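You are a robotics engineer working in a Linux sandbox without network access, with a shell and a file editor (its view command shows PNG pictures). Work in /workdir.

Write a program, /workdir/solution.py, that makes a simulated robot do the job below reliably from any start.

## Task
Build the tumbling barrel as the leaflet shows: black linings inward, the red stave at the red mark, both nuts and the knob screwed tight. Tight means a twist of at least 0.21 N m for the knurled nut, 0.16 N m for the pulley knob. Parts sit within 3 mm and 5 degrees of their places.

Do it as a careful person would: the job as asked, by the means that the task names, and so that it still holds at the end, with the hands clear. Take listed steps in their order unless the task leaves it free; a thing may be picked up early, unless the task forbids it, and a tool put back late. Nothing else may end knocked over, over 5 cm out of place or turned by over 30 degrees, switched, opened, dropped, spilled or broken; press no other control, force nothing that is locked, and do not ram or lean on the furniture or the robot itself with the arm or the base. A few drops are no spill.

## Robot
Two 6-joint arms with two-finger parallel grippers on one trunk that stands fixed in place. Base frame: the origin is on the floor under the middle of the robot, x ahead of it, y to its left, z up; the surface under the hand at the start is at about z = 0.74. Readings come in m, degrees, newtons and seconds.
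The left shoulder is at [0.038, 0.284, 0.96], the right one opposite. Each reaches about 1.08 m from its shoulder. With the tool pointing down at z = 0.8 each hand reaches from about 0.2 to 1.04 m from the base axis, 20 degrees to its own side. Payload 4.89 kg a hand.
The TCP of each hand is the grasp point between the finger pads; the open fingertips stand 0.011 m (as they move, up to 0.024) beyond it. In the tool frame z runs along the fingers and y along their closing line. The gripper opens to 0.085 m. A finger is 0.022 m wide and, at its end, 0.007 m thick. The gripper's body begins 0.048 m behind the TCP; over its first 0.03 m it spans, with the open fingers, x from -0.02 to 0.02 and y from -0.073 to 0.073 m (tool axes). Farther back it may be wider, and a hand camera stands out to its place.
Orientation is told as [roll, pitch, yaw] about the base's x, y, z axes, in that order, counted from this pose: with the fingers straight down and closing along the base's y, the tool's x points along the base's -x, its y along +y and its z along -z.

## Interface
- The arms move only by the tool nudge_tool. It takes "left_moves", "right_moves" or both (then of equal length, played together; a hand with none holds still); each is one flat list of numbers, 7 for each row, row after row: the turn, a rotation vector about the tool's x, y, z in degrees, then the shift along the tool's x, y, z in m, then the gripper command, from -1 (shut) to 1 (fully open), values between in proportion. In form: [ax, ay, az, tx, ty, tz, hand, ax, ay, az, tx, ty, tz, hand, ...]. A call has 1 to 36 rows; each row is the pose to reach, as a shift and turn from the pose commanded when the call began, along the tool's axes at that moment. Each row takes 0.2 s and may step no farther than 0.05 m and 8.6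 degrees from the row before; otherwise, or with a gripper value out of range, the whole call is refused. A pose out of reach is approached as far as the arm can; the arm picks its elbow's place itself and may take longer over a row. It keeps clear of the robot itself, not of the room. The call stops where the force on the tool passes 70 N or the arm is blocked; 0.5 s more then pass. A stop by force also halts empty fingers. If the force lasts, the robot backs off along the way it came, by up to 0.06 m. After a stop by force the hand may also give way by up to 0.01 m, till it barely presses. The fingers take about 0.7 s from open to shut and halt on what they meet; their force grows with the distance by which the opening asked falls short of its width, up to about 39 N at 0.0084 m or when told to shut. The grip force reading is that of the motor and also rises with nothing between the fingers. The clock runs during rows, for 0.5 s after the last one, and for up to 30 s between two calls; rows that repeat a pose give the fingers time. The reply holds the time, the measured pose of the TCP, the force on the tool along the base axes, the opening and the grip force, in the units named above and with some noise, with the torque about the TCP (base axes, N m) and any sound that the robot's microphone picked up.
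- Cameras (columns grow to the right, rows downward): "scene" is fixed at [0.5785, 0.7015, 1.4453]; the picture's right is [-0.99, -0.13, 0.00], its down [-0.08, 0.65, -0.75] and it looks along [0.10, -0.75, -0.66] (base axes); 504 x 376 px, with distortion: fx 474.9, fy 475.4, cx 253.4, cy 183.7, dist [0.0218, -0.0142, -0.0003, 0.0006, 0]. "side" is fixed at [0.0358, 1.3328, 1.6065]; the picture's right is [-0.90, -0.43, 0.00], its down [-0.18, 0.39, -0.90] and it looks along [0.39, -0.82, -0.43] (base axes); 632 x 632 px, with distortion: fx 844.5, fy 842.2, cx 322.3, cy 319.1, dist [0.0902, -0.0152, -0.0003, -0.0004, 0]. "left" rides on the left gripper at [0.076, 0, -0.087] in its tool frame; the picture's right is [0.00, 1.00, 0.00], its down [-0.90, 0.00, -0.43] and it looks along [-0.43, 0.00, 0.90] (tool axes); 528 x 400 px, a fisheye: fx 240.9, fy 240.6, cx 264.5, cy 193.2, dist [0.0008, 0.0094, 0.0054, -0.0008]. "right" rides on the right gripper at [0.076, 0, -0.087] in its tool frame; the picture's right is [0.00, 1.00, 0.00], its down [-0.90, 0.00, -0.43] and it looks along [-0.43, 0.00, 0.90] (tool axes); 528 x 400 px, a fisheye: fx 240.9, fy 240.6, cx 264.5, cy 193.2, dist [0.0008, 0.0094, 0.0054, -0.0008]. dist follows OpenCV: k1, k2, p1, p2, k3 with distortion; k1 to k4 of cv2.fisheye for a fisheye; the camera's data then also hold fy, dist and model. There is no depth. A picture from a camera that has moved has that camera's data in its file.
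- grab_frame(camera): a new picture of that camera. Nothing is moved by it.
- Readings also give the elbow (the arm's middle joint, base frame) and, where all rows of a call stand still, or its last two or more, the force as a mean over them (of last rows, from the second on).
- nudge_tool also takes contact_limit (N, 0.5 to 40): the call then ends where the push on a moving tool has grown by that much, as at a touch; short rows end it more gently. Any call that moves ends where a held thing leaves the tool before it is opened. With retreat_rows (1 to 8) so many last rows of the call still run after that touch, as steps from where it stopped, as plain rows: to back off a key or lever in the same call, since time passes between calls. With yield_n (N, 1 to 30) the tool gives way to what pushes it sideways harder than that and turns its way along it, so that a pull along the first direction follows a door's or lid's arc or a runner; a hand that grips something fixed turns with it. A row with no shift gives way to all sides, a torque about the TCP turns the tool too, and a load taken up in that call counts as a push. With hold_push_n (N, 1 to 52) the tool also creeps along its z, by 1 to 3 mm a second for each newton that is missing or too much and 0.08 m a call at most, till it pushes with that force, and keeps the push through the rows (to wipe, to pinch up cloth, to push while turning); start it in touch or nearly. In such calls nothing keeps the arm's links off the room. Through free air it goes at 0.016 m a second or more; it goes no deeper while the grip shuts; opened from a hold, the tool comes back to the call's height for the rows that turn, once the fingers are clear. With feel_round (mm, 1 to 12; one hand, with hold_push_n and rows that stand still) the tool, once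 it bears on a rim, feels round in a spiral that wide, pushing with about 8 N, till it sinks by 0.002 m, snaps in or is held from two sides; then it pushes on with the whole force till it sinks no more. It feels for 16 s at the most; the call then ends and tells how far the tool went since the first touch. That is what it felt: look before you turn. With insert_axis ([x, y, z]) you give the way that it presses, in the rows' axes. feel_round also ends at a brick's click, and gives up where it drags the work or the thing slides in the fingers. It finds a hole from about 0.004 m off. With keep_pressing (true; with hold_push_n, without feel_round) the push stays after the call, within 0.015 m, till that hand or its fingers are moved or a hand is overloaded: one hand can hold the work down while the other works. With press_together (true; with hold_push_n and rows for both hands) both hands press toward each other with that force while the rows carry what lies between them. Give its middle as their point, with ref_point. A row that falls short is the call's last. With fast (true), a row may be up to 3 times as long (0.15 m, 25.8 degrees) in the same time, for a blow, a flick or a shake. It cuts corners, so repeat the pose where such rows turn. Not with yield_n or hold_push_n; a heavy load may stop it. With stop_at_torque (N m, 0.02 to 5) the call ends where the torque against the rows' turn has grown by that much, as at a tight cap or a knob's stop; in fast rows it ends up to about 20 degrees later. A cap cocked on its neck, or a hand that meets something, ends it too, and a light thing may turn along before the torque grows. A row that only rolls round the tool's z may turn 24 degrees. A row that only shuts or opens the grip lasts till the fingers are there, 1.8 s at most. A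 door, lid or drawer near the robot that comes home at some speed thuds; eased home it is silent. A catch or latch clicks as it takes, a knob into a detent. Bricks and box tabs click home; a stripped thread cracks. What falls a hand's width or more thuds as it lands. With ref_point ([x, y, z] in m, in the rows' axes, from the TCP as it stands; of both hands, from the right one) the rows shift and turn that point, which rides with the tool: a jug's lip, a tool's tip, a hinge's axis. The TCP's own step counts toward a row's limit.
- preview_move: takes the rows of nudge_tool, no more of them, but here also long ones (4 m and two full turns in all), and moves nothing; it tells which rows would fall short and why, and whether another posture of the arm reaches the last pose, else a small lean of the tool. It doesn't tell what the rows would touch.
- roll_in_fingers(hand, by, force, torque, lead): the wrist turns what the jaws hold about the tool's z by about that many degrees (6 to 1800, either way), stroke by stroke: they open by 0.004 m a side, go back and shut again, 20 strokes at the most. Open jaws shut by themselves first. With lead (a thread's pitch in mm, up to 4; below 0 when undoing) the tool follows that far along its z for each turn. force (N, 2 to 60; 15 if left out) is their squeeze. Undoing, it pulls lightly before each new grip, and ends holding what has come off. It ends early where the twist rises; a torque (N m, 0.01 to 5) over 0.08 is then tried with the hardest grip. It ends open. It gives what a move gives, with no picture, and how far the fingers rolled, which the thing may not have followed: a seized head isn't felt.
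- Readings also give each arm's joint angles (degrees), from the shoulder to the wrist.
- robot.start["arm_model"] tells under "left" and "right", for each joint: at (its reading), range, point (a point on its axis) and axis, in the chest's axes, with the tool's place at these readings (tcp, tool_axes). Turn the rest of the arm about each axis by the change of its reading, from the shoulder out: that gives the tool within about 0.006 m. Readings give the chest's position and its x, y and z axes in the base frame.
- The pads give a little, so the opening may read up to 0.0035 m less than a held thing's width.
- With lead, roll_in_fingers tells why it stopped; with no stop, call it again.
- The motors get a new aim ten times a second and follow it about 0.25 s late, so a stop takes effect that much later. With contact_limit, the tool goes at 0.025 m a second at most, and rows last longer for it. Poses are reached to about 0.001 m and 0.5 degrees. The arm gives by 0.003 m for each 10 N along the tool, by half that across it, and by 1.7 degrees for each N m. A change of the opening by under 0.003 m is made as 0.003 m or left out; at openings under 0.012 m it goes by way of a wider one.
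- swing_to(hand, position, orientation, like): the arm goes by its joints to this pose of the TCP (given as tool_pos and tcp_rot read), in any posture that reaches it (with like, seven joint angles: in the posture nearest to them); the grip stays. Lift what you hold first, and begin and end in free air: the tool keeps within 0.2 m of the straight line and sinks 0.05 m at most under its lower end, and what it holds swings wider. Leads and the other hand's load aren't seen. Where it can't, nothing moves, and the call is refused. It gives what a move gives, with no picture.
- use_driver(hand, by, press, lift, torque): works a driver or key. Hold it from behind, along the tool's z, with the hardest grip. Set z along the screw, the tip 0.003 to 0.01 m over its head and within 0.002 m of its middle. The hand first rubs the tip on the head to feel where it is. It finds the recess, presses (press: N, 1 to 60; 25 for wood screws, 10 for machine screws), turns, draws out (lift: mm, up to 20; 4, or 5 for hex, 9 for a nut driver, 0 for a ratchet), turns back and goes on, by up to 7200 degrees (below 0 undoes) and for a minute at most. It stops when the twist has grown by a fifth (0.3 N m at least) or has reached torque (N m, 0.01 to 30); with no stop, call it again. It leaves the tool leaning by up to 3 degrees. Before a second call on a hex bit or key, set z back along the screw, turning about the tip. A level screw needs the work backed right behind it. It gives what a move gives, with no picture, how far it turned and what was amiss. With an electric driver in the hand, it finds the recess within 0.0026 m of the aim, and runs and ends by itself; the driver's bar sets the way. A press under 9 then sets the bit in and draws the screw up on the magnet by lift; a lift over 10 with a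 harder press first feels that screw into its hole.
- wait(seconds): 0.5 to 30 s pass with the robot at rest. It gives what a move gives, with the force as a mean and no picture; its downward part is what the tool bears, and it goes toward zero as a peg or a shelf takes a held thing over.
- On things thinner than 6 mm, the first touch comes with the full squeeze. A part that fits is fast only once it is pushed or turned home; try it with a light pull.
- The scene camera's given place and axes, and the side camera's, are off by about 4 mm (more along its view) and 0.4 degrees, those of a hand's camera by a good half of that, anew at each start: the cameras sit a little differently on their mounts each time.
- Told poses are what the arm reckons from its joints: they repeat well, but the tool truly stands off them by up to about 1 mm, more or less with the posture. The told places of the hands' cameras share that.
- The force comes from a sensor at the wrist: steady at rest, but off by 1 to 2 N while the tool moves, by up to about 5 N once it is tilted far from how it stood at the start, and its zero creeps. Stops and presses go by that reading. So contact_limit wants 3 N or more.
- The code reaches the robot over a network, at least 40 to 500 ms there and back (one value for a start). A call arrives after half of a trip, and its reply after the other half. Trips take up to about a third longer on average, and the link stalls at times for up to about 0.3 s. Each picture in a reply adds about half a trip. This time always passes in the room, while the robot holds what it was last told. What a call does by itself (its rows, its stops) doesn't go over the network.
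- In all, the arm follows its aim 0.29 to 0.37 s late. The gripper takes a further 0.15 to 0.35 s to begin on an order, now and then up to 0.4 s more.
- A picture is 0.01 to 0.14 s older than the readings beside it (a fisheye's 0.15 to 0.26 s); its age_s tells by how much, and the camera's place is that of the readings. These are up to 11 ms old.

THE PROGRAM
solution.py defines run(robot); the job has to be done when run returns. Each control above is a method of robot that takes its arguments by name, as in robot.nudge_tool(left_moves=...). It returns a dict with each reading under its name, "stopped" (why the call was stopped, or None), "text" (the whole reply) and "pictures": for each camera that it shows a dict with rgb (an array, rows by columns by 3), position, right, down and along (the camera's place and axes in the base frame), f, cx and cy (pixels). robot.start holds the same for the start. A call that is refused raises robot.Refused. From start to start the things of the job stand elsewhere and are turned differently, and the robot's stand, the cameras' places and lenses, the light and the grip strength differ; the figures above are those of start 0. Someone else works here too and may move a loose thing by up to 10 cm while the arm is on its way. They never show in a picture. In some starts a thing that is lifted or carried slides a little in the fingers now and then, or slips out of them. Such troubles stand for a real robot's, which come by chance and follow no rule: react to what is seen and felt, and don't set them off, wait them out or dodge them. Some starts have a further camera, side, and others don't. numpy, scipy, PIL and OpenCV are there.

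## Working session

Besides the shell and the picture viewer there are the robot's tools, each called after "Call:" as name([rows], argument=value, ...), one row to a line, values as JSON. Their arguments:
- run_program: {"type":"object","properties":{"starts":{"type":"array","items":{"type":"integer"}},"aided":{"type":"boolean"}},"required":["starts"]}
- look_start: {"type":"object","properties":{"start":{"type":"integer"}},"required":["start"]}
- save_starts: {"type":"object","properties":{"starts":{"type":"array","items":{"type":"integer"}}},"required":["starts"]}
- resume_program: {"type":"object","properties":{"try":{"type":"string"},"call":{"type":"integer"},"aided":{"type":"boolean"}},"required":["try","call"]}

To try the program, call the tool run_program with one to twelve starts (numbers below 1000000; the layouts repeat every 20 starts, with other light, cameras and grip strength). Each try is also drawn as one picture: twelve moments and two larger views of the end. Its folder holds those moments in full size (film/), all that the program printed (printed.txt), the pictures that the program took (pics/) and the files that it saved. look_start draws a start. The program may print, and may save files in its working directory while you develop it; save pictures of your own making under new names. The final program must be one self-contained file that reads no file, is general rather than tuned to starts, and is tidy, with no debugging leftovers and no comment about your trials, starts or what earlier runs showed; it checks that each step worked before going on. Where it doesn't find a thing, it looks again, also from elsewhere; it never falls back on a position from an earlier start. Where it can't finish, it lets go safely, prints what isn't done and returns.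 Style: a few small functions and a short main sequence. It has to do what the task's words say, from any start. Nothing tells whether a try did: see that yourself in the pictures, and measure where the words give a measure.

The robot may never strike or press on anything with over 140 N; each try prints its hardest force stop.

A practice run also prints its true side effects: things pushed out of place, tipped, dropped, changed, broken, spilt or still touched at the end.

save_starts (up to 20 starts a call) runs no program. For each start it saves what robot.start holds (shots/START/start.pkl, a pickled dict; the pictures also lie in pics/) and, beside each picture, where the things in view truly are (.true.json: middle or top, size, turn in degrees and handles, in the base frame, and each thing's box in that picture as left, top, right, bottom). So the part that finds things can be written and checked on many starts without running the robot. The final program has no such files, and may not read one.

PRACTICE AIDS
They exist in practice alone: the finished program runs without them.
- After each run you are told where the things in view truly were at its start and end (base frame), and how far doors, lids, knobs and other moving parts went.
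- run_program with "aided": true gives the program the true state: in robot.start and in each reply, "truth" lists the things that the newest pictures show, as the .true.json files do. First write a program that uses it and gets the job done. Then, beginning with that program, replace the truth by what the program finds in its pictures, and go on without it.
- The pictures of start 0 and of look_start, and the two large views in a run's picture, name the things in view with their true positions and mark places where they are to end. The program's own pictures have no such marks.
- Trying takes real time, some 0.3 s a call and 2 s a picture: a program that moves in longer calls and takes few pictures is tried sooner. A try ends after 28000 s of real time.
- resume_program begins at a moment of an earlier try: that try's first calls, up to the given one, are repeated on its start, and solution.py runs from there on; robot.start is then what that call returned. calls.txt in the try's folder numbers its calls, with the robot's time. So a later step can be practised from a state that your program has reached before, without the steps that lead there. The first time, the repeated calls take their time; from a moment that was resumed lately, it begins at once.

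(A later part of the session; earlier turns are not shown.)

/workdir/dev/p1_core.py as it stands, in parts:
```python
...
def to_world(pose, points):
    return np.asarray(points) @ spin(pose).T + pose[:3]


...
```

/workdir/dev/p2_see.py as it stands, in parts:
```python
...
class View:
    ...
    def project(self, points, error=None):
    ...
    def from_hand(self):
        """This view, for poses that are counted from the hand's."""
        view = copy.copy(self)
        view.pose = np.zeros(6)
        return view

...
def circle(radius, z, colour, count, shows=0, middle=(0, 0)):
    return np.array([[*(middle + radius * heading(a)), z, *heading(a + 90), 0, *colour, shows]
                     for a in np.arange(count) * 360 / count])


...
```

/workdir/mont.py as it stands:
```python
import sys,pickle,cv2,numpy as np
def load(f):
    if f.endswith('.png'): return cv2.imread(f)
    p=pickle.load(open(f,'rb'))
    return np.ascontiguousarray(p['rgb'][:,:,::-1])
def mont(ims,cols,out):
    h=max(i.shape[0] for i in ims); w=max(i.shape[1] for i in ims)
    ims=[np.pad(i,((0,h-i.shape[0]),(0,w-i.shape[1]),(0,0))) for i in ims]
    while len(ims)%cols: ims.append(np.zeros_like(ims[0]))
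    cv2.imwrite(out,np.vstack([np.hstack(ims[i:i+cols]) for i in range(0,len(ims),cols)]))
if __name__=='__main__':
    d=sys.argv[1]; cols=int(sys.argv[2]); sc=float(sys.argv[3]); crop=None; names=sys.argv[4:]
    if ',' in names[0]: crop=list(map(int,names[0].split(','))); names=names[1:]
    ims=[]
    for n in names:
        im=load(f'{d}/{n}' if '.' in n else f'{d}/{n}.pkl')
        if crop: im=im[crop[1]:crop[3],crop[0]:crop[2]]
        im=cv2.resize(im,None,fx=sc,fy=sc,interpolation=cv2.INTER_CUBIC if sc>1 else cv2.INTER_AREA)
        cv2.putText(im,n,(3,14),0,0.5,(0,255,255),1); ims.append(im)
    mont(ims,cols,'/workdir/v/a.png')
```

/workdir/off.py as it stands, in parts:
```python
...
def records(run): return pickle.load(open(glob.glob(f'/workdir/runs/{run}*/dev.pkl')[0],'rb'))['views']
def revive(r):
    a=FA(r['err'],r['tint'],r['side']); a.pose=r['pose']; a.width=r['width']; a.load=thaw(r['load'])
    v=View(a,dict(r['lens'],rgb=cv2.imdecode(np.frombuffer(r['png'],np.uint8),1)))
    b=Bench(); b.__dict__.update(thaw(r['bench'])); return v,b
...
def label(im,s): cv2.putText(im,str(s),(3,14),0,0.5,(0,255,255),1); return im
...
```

View /workdir/v/a.png

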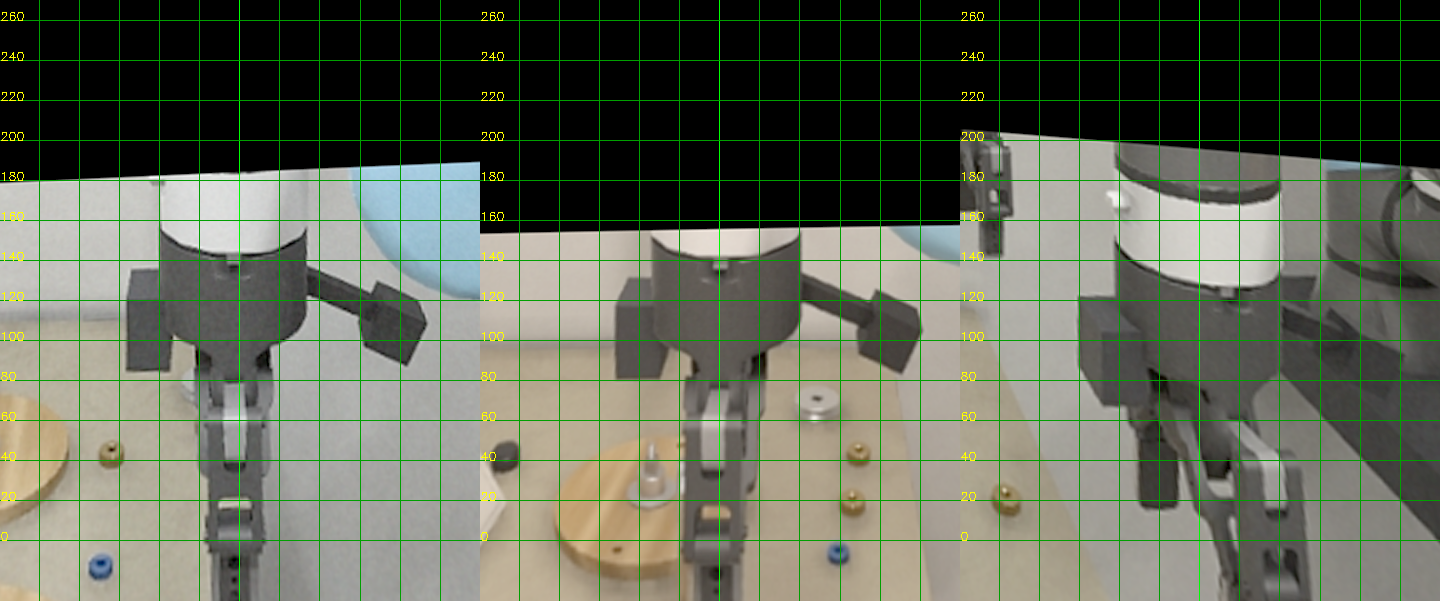

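View /workdir/v/b.png

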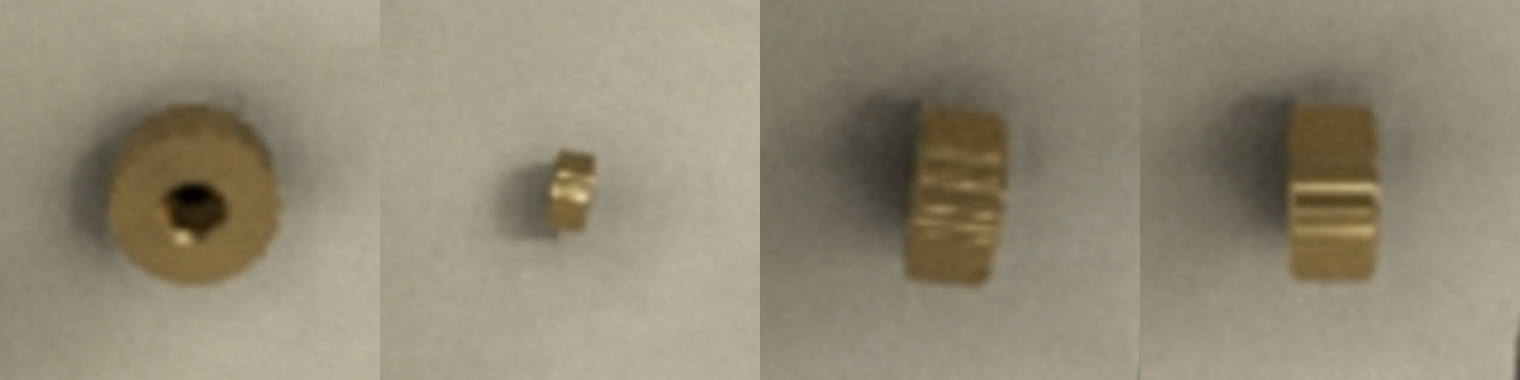

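```bash
cd /workdir && grep -H "held truth" runs/019_start*/log.txt | grep -E "look (40|47|46) " | grep -E "3\.[0-9]\]|\[-3" | cut -c1-60; python3 - <<'E'
from off import *
ims=[]
def cropped(v,box,sc): return cv2.resize(np.ascontiguousarray(v.lens['rgb'][box[1]:box[3],box[0]:box[2],::-1]),None,fx=sc,fy=sc,interpolation=cv2.INTER_CUBIC)
for run,ns in (('019_start7',(40,38,21,25)),('019_start5',(14,18,22,30))):
    R=records(run)
    for n in ns:
        if R[n]['load'] is None: n+=1
        v,b=revive(R[n]); kind,held=v.arm.load; h=v.from_hand()
        im=cropped(v,(225,140,305,370),2.8)
        for c in h.project(to_world(held,kind.corners)): cv2.circle(im,tuple(((c-(225,140)+.5)*2.8).astype(int)),1,(0,255,0),-1)
        ims.append(label(im,n))
mont(ims,8,'v/a.png')
E
```

```text
runs/019_start4/log.txt:326 723  look 47 line_up [742.0 82.6
runs/019_start7/log.txt:275 560  look 40 line_up [667.6 32.3
runs/019_start9/log.txt:298 530  look 46 measure_barrel [673
runs/019_start9/log.txt:303 536  look 47 measure_barrel [662
```

View /workdir/v/a.png

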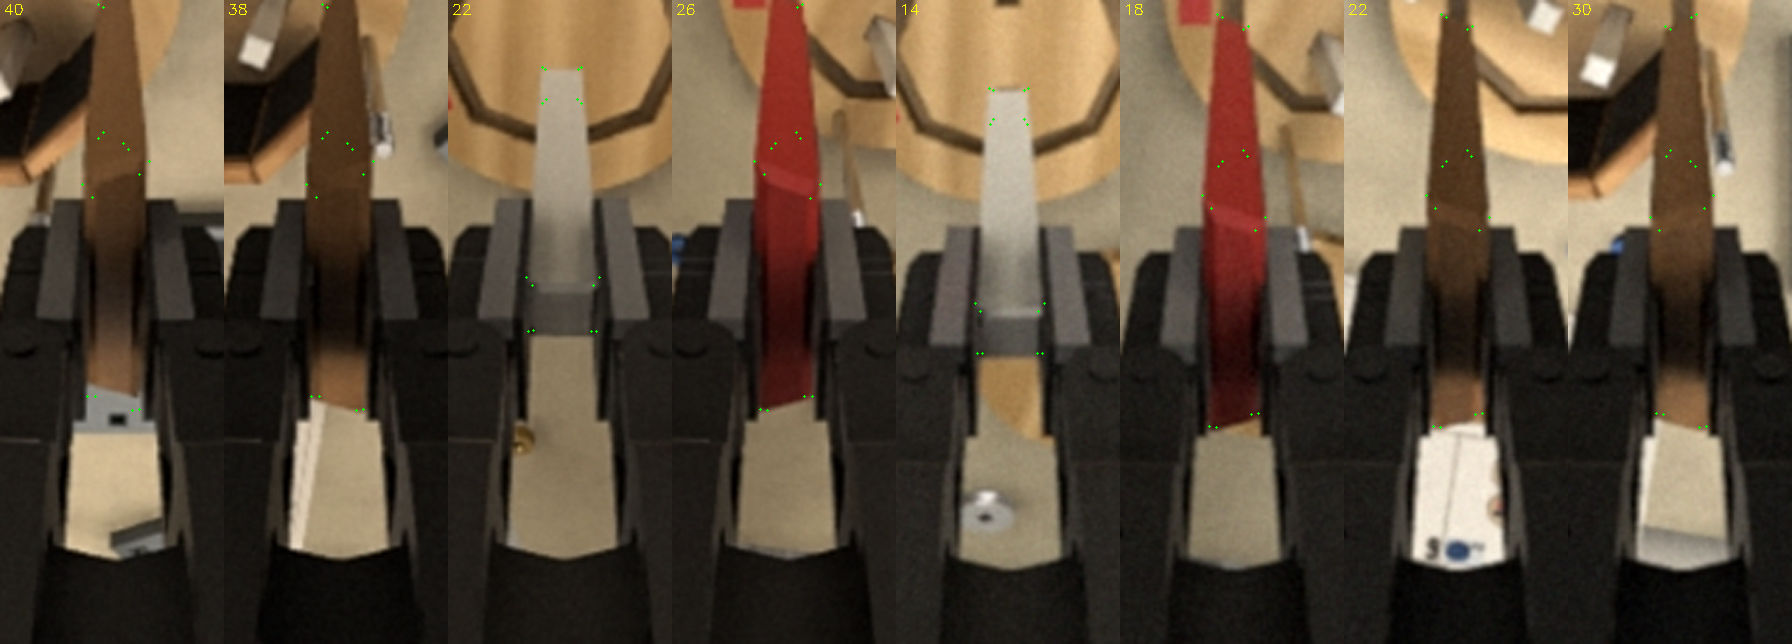

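```bash
cd /workdir && ls && wc -l dev/*.py && cat mk.sh && cat dev/p1_core.py
```

```text
cal0.pkl
dev
dev_old
f1.py
f10.py
f11.py
f12.py
f13.py
f14.py
f15.py
f2.py
f3.py
f4.py
f5.py
f6.py
f7.py
f8.py
f9.py
fitdev.py
geo.py
lay.py
lg.sh
mk.sh
mont.py
moves.py
off.py
pics
runs
shots
solution.py
start0
truth.py
turns.sh
v
   38 dev/base0.py
  105 dev/dbg.py
   41 dev/e1.py
   38 dev/e10.py
   37 dev/e11.py
   43 dev/e2.py
   21 dev/e3.py
   19 dev/e4.py
   35 dev/e5.py
   35 dev/e6.py
   19 dev/e7.py
   29 dev/e8.py
   27 dev/e9.py
  209 dev/p1_core.py
  219 dev/p2_see.py
   76 dev/p3_models.py
  210 dev/p4_find.py
  207 dev/p5_hand.py
  180 dev/p6_steps.py
 1588 total
#!/bin/bash
# mk.sh [resume_dir step] [stop_after]
cd /workdir
( cat dev/p[0-9]_*.py dev/dbg.py; echo "RESUME=(${1:+\"$1\"}${1:-None} ,${2:-0})" | sed 's/"\([^"]*\)"[^ ]* /"\1"/'; echo "STOP_AFTER=${3:-99}" ) > solution.py
tail -2 solution.py; python3 -m pyflakes solution.py 2>/dev/null | grep -v redefinition; python3 -c "import solution"
if [ -n "$1" ]; then python3 -c "
import pickle;print('call',pickle.load(open('runs/$1/dev.pkl','rb'))['states'][$2]['calls'])"; fi
"""Builds the tumbling barrel: lifter bars, staves, top plate, spacers, nuts, pulley and knob.

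Lengths are in metres and angles in degrees. A pose is [x, y, z, lean_x, lean_y, yaw]: the
thing stands upright (a tool points down), is turned by yaw and is then leant about x and y.
"""
import copy
from collections import namedtuple

import cv2
import numpy as np
from scipy import ndimage
from scipy.optimize import least_squares
from scipy.spatial.transform import Rotation

TABLE = 0.74
TOOL_DOWN = np.diag([-1.0, 1.0, -1.0])
CAMERA_PLACE = np.array([0.076, 0.0, -0.087])
CAMERA_AXES = np.array([[0, -0.9032, -0.4293], [1, 0, 0], [0, -0.4293, 0.9032]])
UP, YAW = np.eye(6)[[2, 5]]


class Trouble(Exception):
    """A step did not work."""


# ---------------------------------------------------------------- geometry

def turn(vector):
    return Rotation.from_rotvec(vector, degrees=True).as_matrix()


def wrap(angle, period=360):
    return (angle + period / 2) % period - period / 2


def heading(angle):
    return np.array([np.cos(np.radians(angle)), np.sin(np.radians(angle))])


def bearing(vector):
    return np.degrees(np.arctan2(vector[1], vector[0]))


def apart(a, b):
    """The distance between two places as seen from above."""
    return np.linalg.norm(np.asarray(a)[..., :2] - np.asarray(b)[..., :2], axis=-1)


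def pose_at(xy, z, yaw=0.0, lean=(0.0, 0.0)):
    return np.array([xy[0], xy[1], z, lean[0], lean[1], yaw], float)


def spin(pose):
    """The rotation of a thing that stands at this pose."""
    return turn([pose[3], pose[4], 0]) @ turn([0, 0, pose[5]])


def tool_axes(pose):
    return spin(pose) @ TOOL_DOWN


def pose_of(position, rotation, near_yaw=0.0):
    """The pose with this place and spin."""
    lean = np.cross([0, 0, 1], rotation[:, 2])
    lean *= np.degrees(np.arctan2(np.linalg.norm(lean), rotation[2, 2])) / (np.linalg.norm(lean) + 1e-12)
    yaw = bearing((turn(lean).T @ rotation)[:, 0])
    return np.array([*position, lean[0], lean[1], near_yaw + wrap(yaw - near_yaw)])


def to_world(pose, points):
    return np.asarray(points) @ spin(pose).T + pose[:3]


def compose(frame, pose):
    """A pose that is given in this frame, as seen from outside it."""
    return pose_of(to_world(frame, pose[:3]), spin(frame) @ spin(pose), frame[5] + pose[5])


def inverse(pose):
    return pose_of(-pose[:3] @ spin(pose), spin(pose).T, -pose[5])


def backed(pose, distance):
    """A tool pose drawn back along the fingers."""
    return compose(pose, distance * UP)


# ---------------------------------------------------------------- arms

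class Arm:
    """One arm with its gripper and camera."""

    def __init__(self, robot, side):
        self.robot, self.side = robot, side
        self.base = np.add(robot.start["arm_model"][side]["point"][0], robot.start["chest position"])
        self.inward = 1 if side == "right" else -1
        self.opening, self.load, self.wall = 0.085, None, -np.inf
        self.camera_error, self.tint = np.zeros(6), None
        self.note(robot.start)

    def note(self, reply, aim=None):
        """Takes in the readings. The aim is the pose last commanded; where unknown, the measured one."""
        rotation = Rotation.from_euler("xyz", reply[self.side + "_tcp_rot"], degrees=True).as_matrix()
        joints = reply[self.side + "_joint angles"]
        self.pose = pose_of(reply[self.side + "_tool_pos"], rotation, self.inward * (joints[0] - joints[6]))
        self.force = np.array(reply[self.side + "_ft_force"])
        self.twist = reply[self.side + "_torque"][2]
        self.width = reply[self.side + "_grip_width"]
        self.aim = self.pose if aim is None or reply["stopped"] else aim
        return reply["stopped"]

    def swing(self, place):
        """The bearing of the arm's plane with the wrist at this place; also the middle of the hand's roll."""
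        return bearing(place[:3] - self.base) - self.inward * np.degrees(np.arcsin(min(1, 0.134 / apart(place, self.base))))

    def easiest(self, pose, period=360):
        """Of the poses that differ by whole periods of yaw, the one that twists the wrist least."""
        return pose + YAW * (self.swing(pose) + wrap(pose[5] - self.swing(pose), period) - pose[5])

    def wrist(self, pose):
        """The three wrist joints at a pose; None if it is out of reach or they would touch the wall."""
        along = tool_axes(pose)[:, 2]
        hand = pose[:3] - 0.242 * along
        swing = self.swing(hand)
        left = np.append(heading(swing + 90), 0)
        link = np.cross(along, left)
        middle = hand - 0.1 * link / np.linalg.norm(link)
        joints = np.array([middle - 0.127 * self.inward * left, middle, hand])
        reach = np.linalg.norm(np.cross(joints[0] - self.base, left))
        if 0.2 < reach < 0.811 and abs(pose[5] - swing) < 168 and joints[:, 1].min() > self.wall + 0.07:
            return joints
        return None

    def within_reach(self, pose):
        """The pose, drawn toward the middle of the arm's range as far as is needed to reach it."""
        middle = self.base[:2] + (0.3, 0.15 * self.inward)
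        for _ in range(80):
            if self.wrist(pose) is not None:
                break
            pose = pose + pose_at(0.004 * heading(bearing(middle - pose[:2])), 0)
        return pose

    def play(self, poses, **options):
        """One call with a row for each pose. Returns why it was stopped, if it was."""
        if any(self.wrist(pose) is None for pose in poses[-1:] if pose is not self.aim):
            raise Trouble(f"the {self.side} arm cannot reach {np.round(poses[-1], 3)}")
        axes, grip = tool_axes(self.aim), 2 * self.opening / 0.085 - 1
        rows = [[*Rotation.from_matrix(axes.T @ tool_axes(p)).as_rotvec(degrees=True),
                 *(axes.T @ (p[:3] - self.aim[:3])), grip] for p in poses]
        reply = self.robot.nudge_tool(**{self.side + "_moves": np.ravel(rows).tolist()}, **options)
        return self.note(reply, None if "hold_push_n" in options else poses[-1])

    def rows_to(self, *poses, step=0.04, roll=8):
        rows, last = [], self.aim
        for pose in poses:
            change = pose - last
            count = int(np.ceil(max(np.linalg.norm(change[:3]) / step, np.linalg.norm(change[3:]) / roll, 1e-6)))
            rows += [last + change * (i + 1) / count for i in range(count)]
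            last = pose
        return rows

    def go(self, *poses, step=0.04, roll=8):
        """Moves through free air by way of these poses."""
        if any(self.wrist(pose) is None for pose in poses):
            raise Trouble(f"the {self.side} arm cannot reach {np.round(poses[-1], 3)}")
        rows = self.rows_to(*poses, step=step, roll=roll)
        for part in np.array_split(rows, int(np.ceil(len(rows) / 34))):
            stopped = self.play(part)
            if stopped:
                raise Trouble(stopped)

    def travel(self, pose, height=1.0):
        """Rises to a safe height, crosses over and comes down to the pose."""
        self.go(*[self.within_reach(end + max(0, height - end[2]) * UP) for end in (self.aim, pose)], pose)

    def feel(self, pose, step=0.002, limit=6):
        """Moves gently toward the pose. Returns why it was stopped, if it touched something."""
        rows = self.rows_to(pose, step=step)
        for part in np.array_split(rows, int(np.ceil(len(rows) / 34))):
            stopped = self.play(part, contact_limit=limit)
            if stopped:
                return stopped
        return None

    def grip(self, opening):
        self.opening = float(np.clip(opening, 0, 0.085))
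        self.play([self.aim])
        return self.width

    def rest(self):
        self.note(self.robot.wait(seconds=0.5), self.aim)

    def mean_twist(self, count=4):
        readings = []
        for _ in range(count):
            self.rest()
            readings.append(self.twist)
        return np.mean(readings)

    def settle(self):
        """Comes to rest in free air and makes up for any gap between the aim and the true pose."""
        wanted = self.aim
        self.rest()
        miss = self.pose - wanted
        miss *= np.abs(miss) > [0.0007] * 3 + [0.35] * 3
        if miss.any() and self.wrist(wanted) is not None:
            self.aim = wanted + miss
            self.go(wanted)
            self.rest()
```

```bash
cd /workdir && cat dev/p2_see.py dev/p3_models.py
```

```text
# ---------------------------------------------------------------- pictures

def fingertip(width):
    """How far the fingertips stand beyond the TCP at this opening."""
    return np.interp(width, [0, 0.028, 0.04, 0.055, 0.07, 0.085], [0.0238, 0.0233, 0.0222, 0.0198, 0.016, 0.0106])


class View:
    """A picture from a hand's camera. Colours are scaled so that the table is about (1, 1, 1)."""

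    def __init__(self, arm, picture):
        self.arm, self.lens, self.pose = arm, picture, arm.pose
        self.clear = self.free_of_fingers(arm.width)
        self.rgb = picture["rgb"].astype(np.float32) + 1
        if arm.tint is None:
            arm.tint = self.table_colour()
        self.rgb /= arm.tint
        bare = self.clear & (np.ptp(self.rgb, axis=2) < 0.07 * self.rgb[..., 1]) & (self.rgb[..., 1] > 0.45)
        if bare.sum() > 3000:
            self.rgb /= np.median(self.rgb[bare])

    def camera(self, error=None):
        error = self.arm.camera_error if error is None else error
        axes = tool_axes(self.pose)
        return self.pose[:3] + axes @ (CAMERA_PLACE + error[:3]), axes @ turn(error[3:]) @ CAMERA_AXES

    def project(self, points, error=None):
        place, axes = self.camera(error)
        x, y, z = np.moveaxis((points - place) @ axes, -1, 0)
        radius = np.hypot(x, y) + 1e-12
        angle = np.arctan2(radius, z)
        scale = angle * np.polyval([*self.lens["dist"][::-1], 1], np.minimum(angle, 1.5) ** 2) / radius
        return np.stack([self.lens["cx"] + self.lens["f"] * x * scale,
                         self.lens["cy"] + self.lens["fy"] * y * scale], -1)

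    def free_of_fingers(self, width):
        """The pixels that show neither the gripper nor the lens's black corners."""
        mask = np.zeros(self.lens["rgb"].shape[:2], np.uint8)
        cv2.circle(mask, (round(self.lens["cx"]), round(self.lens["cy"])), 255, 1, -1)
        half, tip = width / 2, fingertip(width)
        pad = [(0.012, y, z) for y in (half - 0.001, half + 0.015) for z in (tip + 0.001, tip - 0.04)]
        link = [(0.02, half - 0.002, tip - 0.038), (0.02, half + 0.032, tip - 0.034),
                (0.02, 0.003, -0.07), (0.02, 0.08, -0.07)]
        body = [(0.022, y, z) for y in (0, 0.06) for z in (-0.046, -0.085)]
        for corners in (pad, link, body):
            for side in (1, -1):
                points = np.vstack([np.multiply(corners, [x, side, 1]) for x in (1, -1)])
                pixels = self.project(points @ tool_axes(self.pose).T + self.pose[:3])
                cv2.fillConvexPoly(mask, cv2.convexHull(pixels.round().astype(np.int32)), 0)
        mask[[0, 1, -2, -1]] = 0
        mask[:, [0, 1, -2, -1]] = 0
        return mask > 0

    def without(self, solids):
        """This view, less what these convex solids cover."""
        mask = self.clear.astype(np.uint8)
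        for corners in solids:
            between = (corners[:, None] + corners[None]).reshape(-1, 3) / 2
            cv2.fillConvexPoly(mask, cv2.convexHull(self.project(between).round().astype(np.int32)), 0)
        view = copy.copy(self)
        view.clear = mask > 0
        return view

    def from_hand(self):
        """This view, for poses that are counted from the hand's."""
        view = copy.copy(self)
        view.pose = np.zeros(6)
        return view

    def sample(self, pixels):
        """Colours at these pixels, and which of them are in clear view."""
        u, v = pixels.reshape(-1, pixels.shape[-2], 2).astype(np.float32).transpose(2, 0, 1)
        colours = cv2.remap(self.rgb, u, v, cv2.INTER_LINEAR).reshape(*pixels.shape[:-1], 3)
        seen = cv2.remap(self.clear.astype(np.uint8), u, v, cv2.INTER_NEAREST).reshape(pixels.shape[:-1])
        return colours + 1e-3, seen > 0

    def from_above(self, low, high, z, cell):
        """The level plane at height z as a map: places, colours and what is in clear view."""
        x, y = np.meshgrid(*[np.arange(a, b, cell) for a, b in zip(low, high)], indexing="ij")
        points = np.stack([x, y, np.full_like(x, z)], -1)
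        return (points[..., :2], *self.sample(self.project(points)))

    def table_colour(self):
        y = np.clip(self.pose[1], -0.3, 0.2)
        _, colours, seen = self.from_above((0.6, y - 0.28), (0.95, y + 0.28), TABLE, 0.004)
        colours = colours[seen & (colours.min(-1) > 50)]
        hue = np.log(colours[:, ::2] / colours[:, 1:2])
        count, red, blue = np.histogram2d(*hue.T, bins=np.arange(-0.8, 0.8, 0.02))
        i, j = np.unravel_index(ndimage.gaussian_filter(count, 1).argmax(), count.shape)
        return np.median(colours[np.abs(hue - [red[i] + 0.01, blue[j] + 0.01]).max(1) < 0.04], axis=0)


def look(arm):
    arm.settle()
    return View(arm, arm.robot.grab_frame(camera=arm.side)["pictures"][arm.side])


# ---------------------------------------------------------------- fitting outlines

# An edge sample is a row: point, direction, the colour that its left side (seen from
# above) has more of, and whether it shows only when facing (1) or averted from (-1) the camera.
BRIGHT, WARM, RED, BLUE, ANY = np.array([[0.5, 0.4, 0.1], [1, 0, -1], [1, -1, 0], [-0.7, 0, 0.7], [0, 0, 0]])


def edge(start, end, colour, count, shows=0, margin=0.15):
    start, end = np.array(start, float), np.array(end, float)
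    way = (end - start) / np.linalg.norm(end - start)
    return np.array([[*(start + (end - start) * s), *way, *colour, shows]
                     for s in np.linspace(margin, 1 - margin, count)])


def polygon(corners, z, colour, count, shows=0, margin=0.15):
    corners = [(x, y, z) for x, y in corners]
    return np.vstack([edge(a, b, colour, count, shows, margin) for a, b in zip(corners, np.roll(corners, -1, 0))])


def rectangle(middle, half, angle=0.0):
    corners = np.multiply([(1, 1), (-1, 1), (-1, -1), (1, -1)], half)
    return corners @ np.array([heading(angle), heading(angle + 90)]) + middle


def circle(radius, z, colour, count, shows=0, middle=(0, 0)):
    return np.array([[*(middle + radius * heading(a)), z, *heading(a + 90), 0, *colour, shows]
                     for a in np.arange(count) * 360 / count])


def shifted(model, pose):
    """A model's edges as they lie when it stands at this pose."""
    return np.hstack([to_world(pose, model[:, :3]), model[:, 3:6] @ spin(pose).T, model[:, 6:]])


def outline(view, corners, pose, colour):
    """The edges that bound a convex solid as seen in this view."""
    place, axes = view.camera()
    rays = (to_world(pose, corners) - place) @ axes
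    ring = cv2.convexHull((rays[:, :2] / rays[:, 2:]).astype(np.float32), clockwise=True, returnPoints=False).ravel()
    lengths = np.linalg.norm(np.diff(view.project(to_world(pose, corners[[*ring, ring[0]]])), axis=0), axis=1)
    return np.vstack([edge(corners[a], corners[b], colour, int(np.clip(length / 4, 2, 10)), margin=0.2)
                      for a, b, length in zip(ring, np.roll(ring, -1), lengths) if length > 5])


def find_edges(view, model, pose, reach, error):
    """For each sample in view: its row, the pixel of the best edge across it, the way across and the contrast."""
    points, ways = to_world(pose, model[:, :3]), model[:, 3:6] @ spin(pose).T
    facing = np.sum(np.cross(ways, spin(pose)[:, 2]) * (view.camera(error)[0] - points), 1)
    pixels = view.project(points, error)
    along = view.project(points + 1e-4 * ways, error) - pixels
    along /= np.linalg.norm(along, axis=1, keepdims=True)
    across = along[:, ::-1] * [-1, 1]
    steps = np.arange(-reach - 2, reach + 2.01, 0.25)
    grid = pixels[:, None] + steps[:, None] * across[:, None]
    colours, seen = view.sample(np.stack([grid + k * along[:, None] for k in (-1, 0, 1)]))
    slope = -4 * ndimage.gaussian_filter1d(colours.mean(0), 2.4, axis=1, order=1)[:, 7:-7]
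    score = np.where(model[:, 6:9].any(1)[:, None], np.einsum("nsc,nc->ns", slope, model[:, 6:9]),
                     np.linalg.norm(slope, axis=2) / 1.7)
    best = score[:, 1:-1].argmax(1) + 1
    before, peak, after = (score[np.arange(len(best)), best + k] for k in (-1, 0, 1))
    offset = steps[7 + best] + 0.125 * np.clip((before - after) / (before - 2 * peak + after - 1e-9), -2, 2)
    rows = np.flatnonzero((seen[1, :, 8:-8].all(1) | (model is FINGERS)) & (facing * model[:, 9] >= 0))
    return rows, (pixels + offset[:, None] * across)[rows], across[rows], peak[rows]


FINGERS = np.vstack([edge((x, side * y, z), (to_x, side * to_y, to_z), -side * BRIGHT, count, margin=0.25)
                     for side in (1, -1) for x, y, z, to_x, to_y, to_z, count in (
                         (-0.0096, 0.04225, -0.009, 0.0096, 0.04225, -0.009, 5),
                         (0.0096, 0.04225, -0.009, 0.0096, 0.04225, 0.011, 5),
                         (-0.0096, 0.05055, -0.009, -0.0096, 0.04225, -0.009, 3),
                         (-0.0096, 0.05055, 0.003, -0.0096, 0.05055, -0.009, 3))])


def fit(views, model, pose, free=(0, 1, 5), reaches=(5, 3, 1.5), calibrate=False):
    """Lays a model's edges on those in the views, changing the free entries of its pose.

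    Returns the pose and the share of the edges in view that then match. With calibrate, the
    camera's mounting error is solved as well, with the open fingers as a second mark.
    """
    state = np.concatenate([pose, views[0].arm.camera_error])
    free = list(free) + list(range(6, 12)) * calibrate
    scale = np.repeat([0.001, 0.06 / model[:, :3].std(0).max(), 0.001, 0.3], 3)[free]
    start = state[free]
    sights = [(view, model, state[:6]) for view in views] + [(view, FINGERS, view.pose) for view in views] * calibrate

    def misses(change):
        state[free] = start + change * scale
        gaps = [np.sum((view.project(to_world(at, edges[rows, :3]), state[6:]) - pixels) * across, 1) * (contrast > 0.012)
                for (view, edges, at), (rows, pixels, across, contrast) in zip(sights, found)]
        return np.concatenate(gaps + [0.02 * change])

    change = np.zeros(len(free))
    for reach in reaches:
        found = [find_edges(*sight, reach, state[6:]) for sight in sights]
        change = least_squares(misses, change, loss="cauchy", f_scale=max(0.3, reach / 6), max_nfev=30).x
        left = misses(change)[:-len(free)]
    match = np.sum((np.abs(left) < 0.7) & (left != 0)) / max(len(left), min(0.3 * len(model), 40) * len(views))
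    if calibrate and match > 0.6:
        views[0].arm.camera_error = state[6:].copy()
    return state[:6].copy(), match


def contrast_at(view, model, pose, shifts, step):
    """For each shift of the pose, how well the colours on both sides of the model's edges agree with it."""
    points, inward = to_world(pose, model[:, :3]), np.cross([0, 0, 1], model[:, 3:6]) @ spin(pose).T
    (left, seen), (right, _) = [view.sample(view.project(points + side * step * inward + shifts[:, None]))
                                for side in (1, -1)]
    return np.sum(np.clip(np.sum((left - right) * model[:, 6:9], -1), -0.15, 0.15) * seen, 1)


def search(views, model, pose, yaws, span, step=0.004):
    """Tries the model all round this pose, fits it at the likeliest places and returns the best fit."""
    offsets = np.arange(-span, span + step / 2, step)
    shifts = np.stack(np.meshgrid(offsets, offsets, [0.0]), -1).reshape(-1, 3)
    turned = [pose + yaw * YAW for yaw in yaws]
    scores = np.array([sum(contrast_at(view, model[::2], at, shifts, 0.8 * step) for view in views) for at in turned])
    peaks = ndimage.maximum_filter(scores.reshape(len(yaws), len(offsets), -1), 5).reshape(scores.shape) == scores
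    likeliest = np.argwhere(peaks)[np.argsort(-scores[peaks])[:4]]
    free = (0, 1, 5) if len(yaws) > 1 else (0, 1)
    return max((fit(views, model, turned[i] + [*shifts[j], 0, 0, 0], free) for i, j in likeliest), key=lambda f: f[1])


# ---------------------------------------------------------------- the parts

# Heights over the table.
RACK_FLOOR, GROOVE_FLOOR, FOOT_TOP, ROD_TOP, SHAFT_TOP = 0.006, 0.012, 0.03, 0.168, 0.196
PLATE_SEAT, SPACER_SEAT, NUT_SEAT, PULLEY_SEAT = 0.124, 0.142, 0.1505, 0.166
MARK, ROD_SPAN, STAVE_RING, SOCKET_SPAN, PITCH = -67.5, 0.085, 0.0629, 0.03, 0.00125
RACK_BASE = (0, 0.0215), (0.094, 0.0995)
STAVE_SLOTS = [(u, v) for u in (-0.075, -0.025, 0.025, 0.075) for v in (-0.04, 0.04)]
BAR_SLOTS = [(-0.04, 0.105), (0.04, 0.105)]


def octagon(apothem):
    return [apothem / np.cos(np.pi / 8) * heading(a) for a in range(0, 360, 45)]


def disc(radius, height, colour, count=32):
    """The outline of an upright cylinder."""
    return np.vstack([circle(radius, height, colour, count, shows=-1), circle(radius, 0, colour, count, shows=1)])


def post(section, length, chamfer):
    """The corners of an upright prism with chamfered ends, standing on its origin."""
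    section = np.array(section)
    end = section - chamfer * np.sign(section)
    rings = (0, end), (chamfer, section), (length - chamfer, section), (length, end)
    return np.array([[*corner, z] for z, ring in rings for corner in ring])


def hue(colours):
    """How much redder than the table, how much bluer, and how bright."""
    return np.log(colours[..., 0] / colours[..., 1]), np.log(colours[..., 2] / colours[..., 1]), colours[..., 1]


def is_table(red, blue, light):
    return (np.hypot(red, blue) < 0.07) & (light > 0.4)


def is_wood(red, blue, light):
    return (red - blue > 0.18) & (light > 0.25)


def is_red(red, blue, light):
    return (red > 0.5) & (red + blue > 0.3)


# A part's pose is that of the middle of its underside. It looks the same after a turn by its
# period, and is gripped across its width, above the height of its shoulder.
Part = namedtuple("Part", "name radius height coloured edges period width shoulder", defaults=(0, 0))
Post = namedtuple("Post", "name corners top length period width")

FOOT = Part("foot", 0.1, 0.03, is_wood, np.vstack([
    polygon(octagon(0.0571), 0.03, BRIGHT, 8), polygon(octagon(0.0687), 0.03, -BRIGHT, 8),
    *[polygon(rectangle((x, 0), 0.0065), 0.03, -BRIGHT, 3, margin=0.3) for x in (-SOCKET_SPAN, SOCKET_SPAN)],
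    polygon(rectangle(0.0833 * heading(MARK), (0.009, 0.016), MARK), 0.03, RED, 4, margin=0.25),
    circle(0.1, 0.03, WARM, 64, shows=-1)]), 360)
ROD_TIPS = np.vstack([circle(0.003, ROD_TOP - 0.001, -WARM, 12, middle=(x, 0)) for x in (-ROD_SPAN, ROD_SPAN)])
PLATE = Part("top plate", 0.1, 0.018, is_wood, np.vstack([
    circle(0.1, 0.018, WARM, 64, shows=-1), circle(0.0253, 0.018, -WARM, 24, shows=1),
    *[circle(0.00465, 0.018, -BRIGHT, 16, middle=(x, 0)) for x in (-ROD_SPAN, ROD_SPAN)]]), 180, 0.03, 0.023)
RACK = Part("stave holder", 0.095, 0.022, lambda red, blue, light: (blue - red > 0.25) & (light < 0.9),
            polygon(rectangle(*RACK_BASE), 0.022, BLUE, 12, shows=-1), 360)
SPACER = Part("spacer", 0.0104, 0.008, lambda red, blue, light: blue - red > 0.45,
              disc(0.0104, 0.0085, BLUE), 5, 0.0215)
NUT = Part("nut", 0.0133, 0.013, lambda red, blue, light: (red - blue > 0.12) & (light > 0.15) | (light > 1.35),
           np.vstack([disc(0.0133, 0.013, ANY), circle(0.0045, 0.013, -BRIGHT, 16, shows=1)]), 5, 0.0275)
PULLEY = Part("pulley", 0.0275, 0.016, lambda red, blue, light: (blue - red > 0.08) & (blue - red < 0.5) & (light > 0.3),
              np.vstack([circle(0.0275, 0.016, -WARM, 48, shows=-1),
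                         polygon(rectangle((0, 0), 0.0065), 0.016, -BRIGHT, 8)]), 90, 0.056)
KNOB = Part("knob", 0.016, 0.018, lambda red, blue, light: (light < 0.4) & (abs(blue - red - 0.15) < 0.3),
            disc(0.0154, 0.018, -BRIGHT), 5, 0.0335)
STAVE = Post("stave", post([(-0.005, -0.02725), (0.005, -0.02325), (0.005, 0.02325), (-0.005, 0.02725)], 0.12, 0.0015),
             polygon(rectangle((0, 0), (0.005, 0.025)), 0.119, WARM, 3), 0.12, 360, 0.01)
BAR = Post("lifter bar", post(rectangle((0, 0), 0.006), 0.108, 0.001),
           polygon(rectangle((0, 0), 0.006), 0.108, BRIGHT, 2, margin=0.3), 0.108, 180, 0.012)
```

```bash
cd /workdir && cat dev/p4_find.py
```

```text
# ---------------------------------------------------------------- finding things

MAP_LOW, MAP_HIGH, CELL = np.array([0.25, -0.85]), np.array([1.25, 0.6]), 0.0025
PARKING = {"left": (0.35, 0.45), "right": (0.35, -0.35)}
LOOKOUTS = {"left": [(0.6, 0.22), (0.84, 0.2)], "right": [(0.55, -0.33), (0.84, -0.33), (0.8, -0.05), (0.55, 0.0)]}
Block = namedtuple("Block", "pose radius height half", defaults=((0, 0),))


def share(mask, inner, outer):
    """For each cell of a map, the share of a ring round it that lies in the mask."""
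    steps = np.arange(-int(outer / CELL), int(outer / CELL) + 1) * CELL
    distance = np.hypot(*np.meshgrid(steps, steps))
    ring = ((distance >= inner) & (distance <= outer)).astype(np.float32)
    return cv2.filter2D(mask.astype(np.float32), -1, ring / ring.sum(), borderType=cv2.BORDER_CONSTANT)


def spots(views, part):
    """Where a patch of the part's colour and size lies on the table: (score, pose), best first."""
    found = []
    for view in views:
        places, colours, seen = view.from_above(MAP_LOW, MAP_HIGH, TABLE + 0.7 * part.height, CELL)
        inside, around = part.coloured(*hue(colours)) & seen, is_table(*hue(colours)) & seen
        rim = part.radius + 0.003 + 0.3 * part.height
        score = share(inside, 0.4 * part.radius, 0.9 * part.radius) * share(around, rim, rim + 0.008 + 0.1 * rim)
        score = cv2.GaussianBlur(score, (0, 0), 0.1 * part.radius / CELL)
        score /= 1 + 2 * apart(places, view.camera()[0]) ** 2
        for cell in zip(*np.nonzero((score > 0.08) & (score == ndimage.maximum_filter(score, 15)))):
            found.append((score[cell], pose_at(places[cell], TABLE)))
    kept = []
    for score, pose in sorted(found, key=lambda spot: -spot[0]):
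        if all(apart(pose, other) > 1.5 * part.radius for _, other in kept):
            kept.append((score, pose))
    return kept


def find_large(views, part, edges, span, least):
    """The pose at which the model fits best, of the places where the part's colour shows; or None."""
    fits = [search([min(views, key=lambda view: apart(view.camera()[0], pose))], edges, pose,
                   range(0, part.period, 5), span) for _, pose in spots(views, part)[:3]]
    pose, match = max(fits, key=lambda found: found[1], default=(None, 0))
    return pose if match > least else None


def gap_to(block, points):
    local = (points - block.pose[:3]) @ spin(block.pose)
    aside = np.linalg.norm(np.maximum(np.abs(local[..., :2]) - block.half, 0), axis=-1) - block.radius
    return np.hypot(np.maximum(aside, 0), np.maximum(local[..., 2] - block.height, 0))


class Bench:
    """What is known of the table and of the things on it."""

    def __init__(self):
        self.foot = self.rack = None
        self.stock = [(BAR, pose_at(slot, RACK_FLOOR)) for slot in BAR_SLOTS]
        self.stock += [(STAVE, pose_at(slot, RACK_FLOOR)) for slot in STAVE_SLOTS]
        self.wanted = [PLATE, SPACER, SPACER, NUT, NUT, PULLEY, KNOB]
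        self.loose, self.built, self.ever_bare = [], [], False

    def rack_edges(self):
        return np.vstack([RACK.edges] + [shifted(kind.top, slot) for kind, slot in self.stock])

    def barrel_edges(self):
        """The foot's edges; once the top plate is on, its own and those of the topmost parts on it."""
        parts = [(kind, seat) for kind, seat in self.built if isinstance(kind, Part)]
        edges = np.zeros((0, 10)) if parts else np.vstack([FOOT.edges, ROD_TIPS]) if self.built else FOOT.edges
        for kind, seat in parts:
            edges = np.vstack([edges[apart(edges, seat) > kind.radius + 0.001], shifted(kind.edges, seat)])
        return edges

    def posts(self):
        """The corners of each stave and bar that hides some of the foot."""
        if any(kind is PLATE for kind, _ in self.built):
            return []
        return [to_world(compose(self.foot, seat), kind.corners) for kind, seat in self.built]

    def blocks(self, but=None):
        """Simple solids that cover the known things."""
        blocks = [Block(compose(self.rack, pose_at(RACK_BASE[0], 0)), 0, 0.13 if self.stock else 0.022, RACK_BASE[1])]
        blocks += [Block(pose, part.radius, part.height) for part, pose in self.loose if pose is not but]
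        blocks += [Block(pose, 0.026, 0.072) for part, pose in self.loose if pose is not but and part is PLATE]
        if self.foot is not but:
            blocks.append(Block(self.foot, 0.1, PLATE_SEAT + PLATE.height if self.built else FOOT_TOP))
        return blocks + [Block(compose(self.foot, pose_at((x, 0), 0)), 0.005, ROD_TOP) for x in (-ROD_SPAN, ROD_SPAN)]

    def room(self, points, but=None):
        """How far each point is from the nearest thing that stands on the table."""
        cells = np.moveaxis((points[..., :2] - MAP_LOW) / CELL, -1, 0)
        to_tall = ndimage.map_coordinates(self.to_tall, cells, order=0, mode="nearest")
        return np.min([to_tall] + [gap_to(block, points) for block in self.blocks(but)], 0)

    def read_large(self, views):
        """Finds the foot and the stave holder, if they are not known yet. Returns whether both are."""
        if self.foot is None:
            self.foot = find_large(views, FOOT, FOOT.edges, 0.012, 0.5)
        if self.rack is None:
            self.rack = find_large(views, RACK, self.rack_edges(), 0.072, 0.27)
        return self.foot is not None and self.rack is not None

    def read_loose(self, views):
        """Finds the parts that still lie on the table. Each place goes to the part that suits it best."""
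        plate = find_large(views, PLATE, PLATE.edges, 0.012, 0.55) if PLATE in self.wanted else None
        self.loose = [(PLATE, plate)] if plate is not None and apart(plate, self.foot) > 0.15 else []
        found = [(score, part, pose) for part in (SPACER, NUT, PULLEY, KNOB) if part in self.wanted
                 for score, pose in spots(views, part) if score > 0.35 and apart(pose, self.foot) > 0.1]
        for _, part, pose in sorted(found, key=lambda spot: -spot[0]):
            if sum(kind is part for kind, _ in self.loose) < self.wanted.count(part) \
                    and all(apart(pose, other) > max(kind.radius, part.radius) for kind, other in self.loose):
                self.loose.append((part, pose))

    def read_table(self, views):
        """Finds the table's front and right edges, and where tall things such as the leaflet stand."""
        maps = [view.from_above(MAP_LOW, MAP_HIGH, TABLE, CELL) for view in views]
        bare = np.any([is_table(*hue(colours)) & seen for _, colours, seen in maps], 0)
        labels, _ = ndimage.label(ndimage.binary_opening(bare, iterations=3))
        self.ever_bare |= labels == np.bincount(labels[labels > 0]).argmax()
        self.front, self.wall = MAP_LOW + CELL * np.array([np.argmax(self.ever_bare.sum(k) > 80) for k in (1, 0)])
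        points = np.insert(maps[0][0], 2, TABLE, -1)
        unknown = ~self.ever_bare & (points[..., 0] > self.front)
        unknown &= np.min([gap_to(block, points) for block in self.blocks()], 0) > 0.015
        self.to_tall = CELL * ndimage.distance_transform_edt(ndimage.distance_transform_edt(unknown) * CELL < 0.03) - 0.03


def park(arm):
    arm.travel(pose_at(PARKING[arm.side], 1.06), 1.06)


def overview(arm, again=0):
    """Views of the table from above; from other places each time that it is taken again."""
    views, yaw = [], (0, 70, -70, 140)[again % 4]
    for x, y in LOOKOUTS[arm.side]:
        arm.travel(arm.within_reach(pose_at((x, y + 0.07 * (again % 4) * arm.inward), 1.06, yaw)), 1.06)
        views.append(look(arm))
    return views


def survey(left, right, bench):
    """Finds everything on the table."""
    for again in range(3):
        views = overview(left, again)
        park(left)
        views += overview(right, again)
        if bench.read_large(views):
            bench.read_loose(views)
            bench.read_table(views)
            right.wall = bench.wall
            return
        park(right)
    raise Trouble("the barrel's foot or the stave holder is not to be seen")


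def place_of(arm, bench, part):
    """Where such a part lies; the table is looked over again while none is known."""
    for again in range(4):
        known = [pose for kind, pose in bench.loose if kind is part]
        if known:
            return min(known, key=lambda pose: apart(pose, arm.base))
        views = overview(arm, again)
        bench.read_loose(views)
        bench.read_table(views)
    raise Trouble(f"the {part.name} is not to be seen")


def carried_solids(arm):
    """The corners of what the hand holds."""
    if arm.load is None:
        return []
    kind, held = arm.load
    corners = kind.corners if isinstance(kind, Post) else post(octagon(kind.radius), kind.height + 0.001, 0)
    return [to_world(compose(arm.pose, held), corners)]


def measure_barrel(arm, bench, calibrate=False):
    """Looks at the barrel from three sides and updates its pose. Calibrating also measures the camera's mount."""
    for _ in range(3):
        views, middle = [], bearing(bench.foot[:3] - arm.base)
        for turned, z, ahead in ((-85, 0.94, 0.03), (0, 1.02, -0.06), (85, 0.94, 0.03)):
            z, ahead = (z, ahead) if calibrate else (1.05, -0.04)
            arm.travel(arm.within_reach(pose_at(bench.foot[:2] + ahead * heading(middle + turned), z, middle + turned)), z)
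            views.append(look(arm).without(carried_solids(arm)))
        pose, match = fit([view.without(bench.posts()) for view in views], bench.barrel_edges(), bench.foot,
                          reaches=(14, 9, 5, 3, 1.5, 1.5) if calibrate else (5, 3, 1.5), calibrate=calibrate)
        if match > (0.6 if calibrate else 0.45) and apart(pose, bench.foot) < 0.02:
            bench.foot = pose
            return
        bench.foot, _ = search(views, bench.barrel_edges(), bench.foot, range(-45, 46, 5), 0.12)
    raise Trouble("the barrel is not to be seen")


def barrel_has_moved(bench, view):
    pose, match = fit([view.without(carried_solids(view.arm) + bench.posts())], bench.barrel_edges(), bench.foot)
    return match < 0.3 or apart(pose, bench.foot) > 0.0015 or abs(pose[5] - bench.foot[5]) > 1.2


def measure_rack(arm, bench):
    """Looks down at the stave holder and updates its pose."""
    for again in range(4):
        yaw = (0, 0, 90, -90)[again]
        arm.travel(arm.within_reach(pose_at(bench.rack[:2] + 0.05 * heading(yaw), 1.02, yaw)))
        view = look(arm)
        pose, match = fit([view], bench.rack_edges(), bench.rack, reaches=(6, 4, 2.5, 1.5))
        if match > 0.35:
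            bench.rack = pose
            return
        pose, match = search([view], bench.rack_edges(), bench.rack, range(-45, 46, 5), 0.12)
        if match > 0.27:
            bench.rack = pose
    raise Trouble("the stave holder is not to be seen")
```

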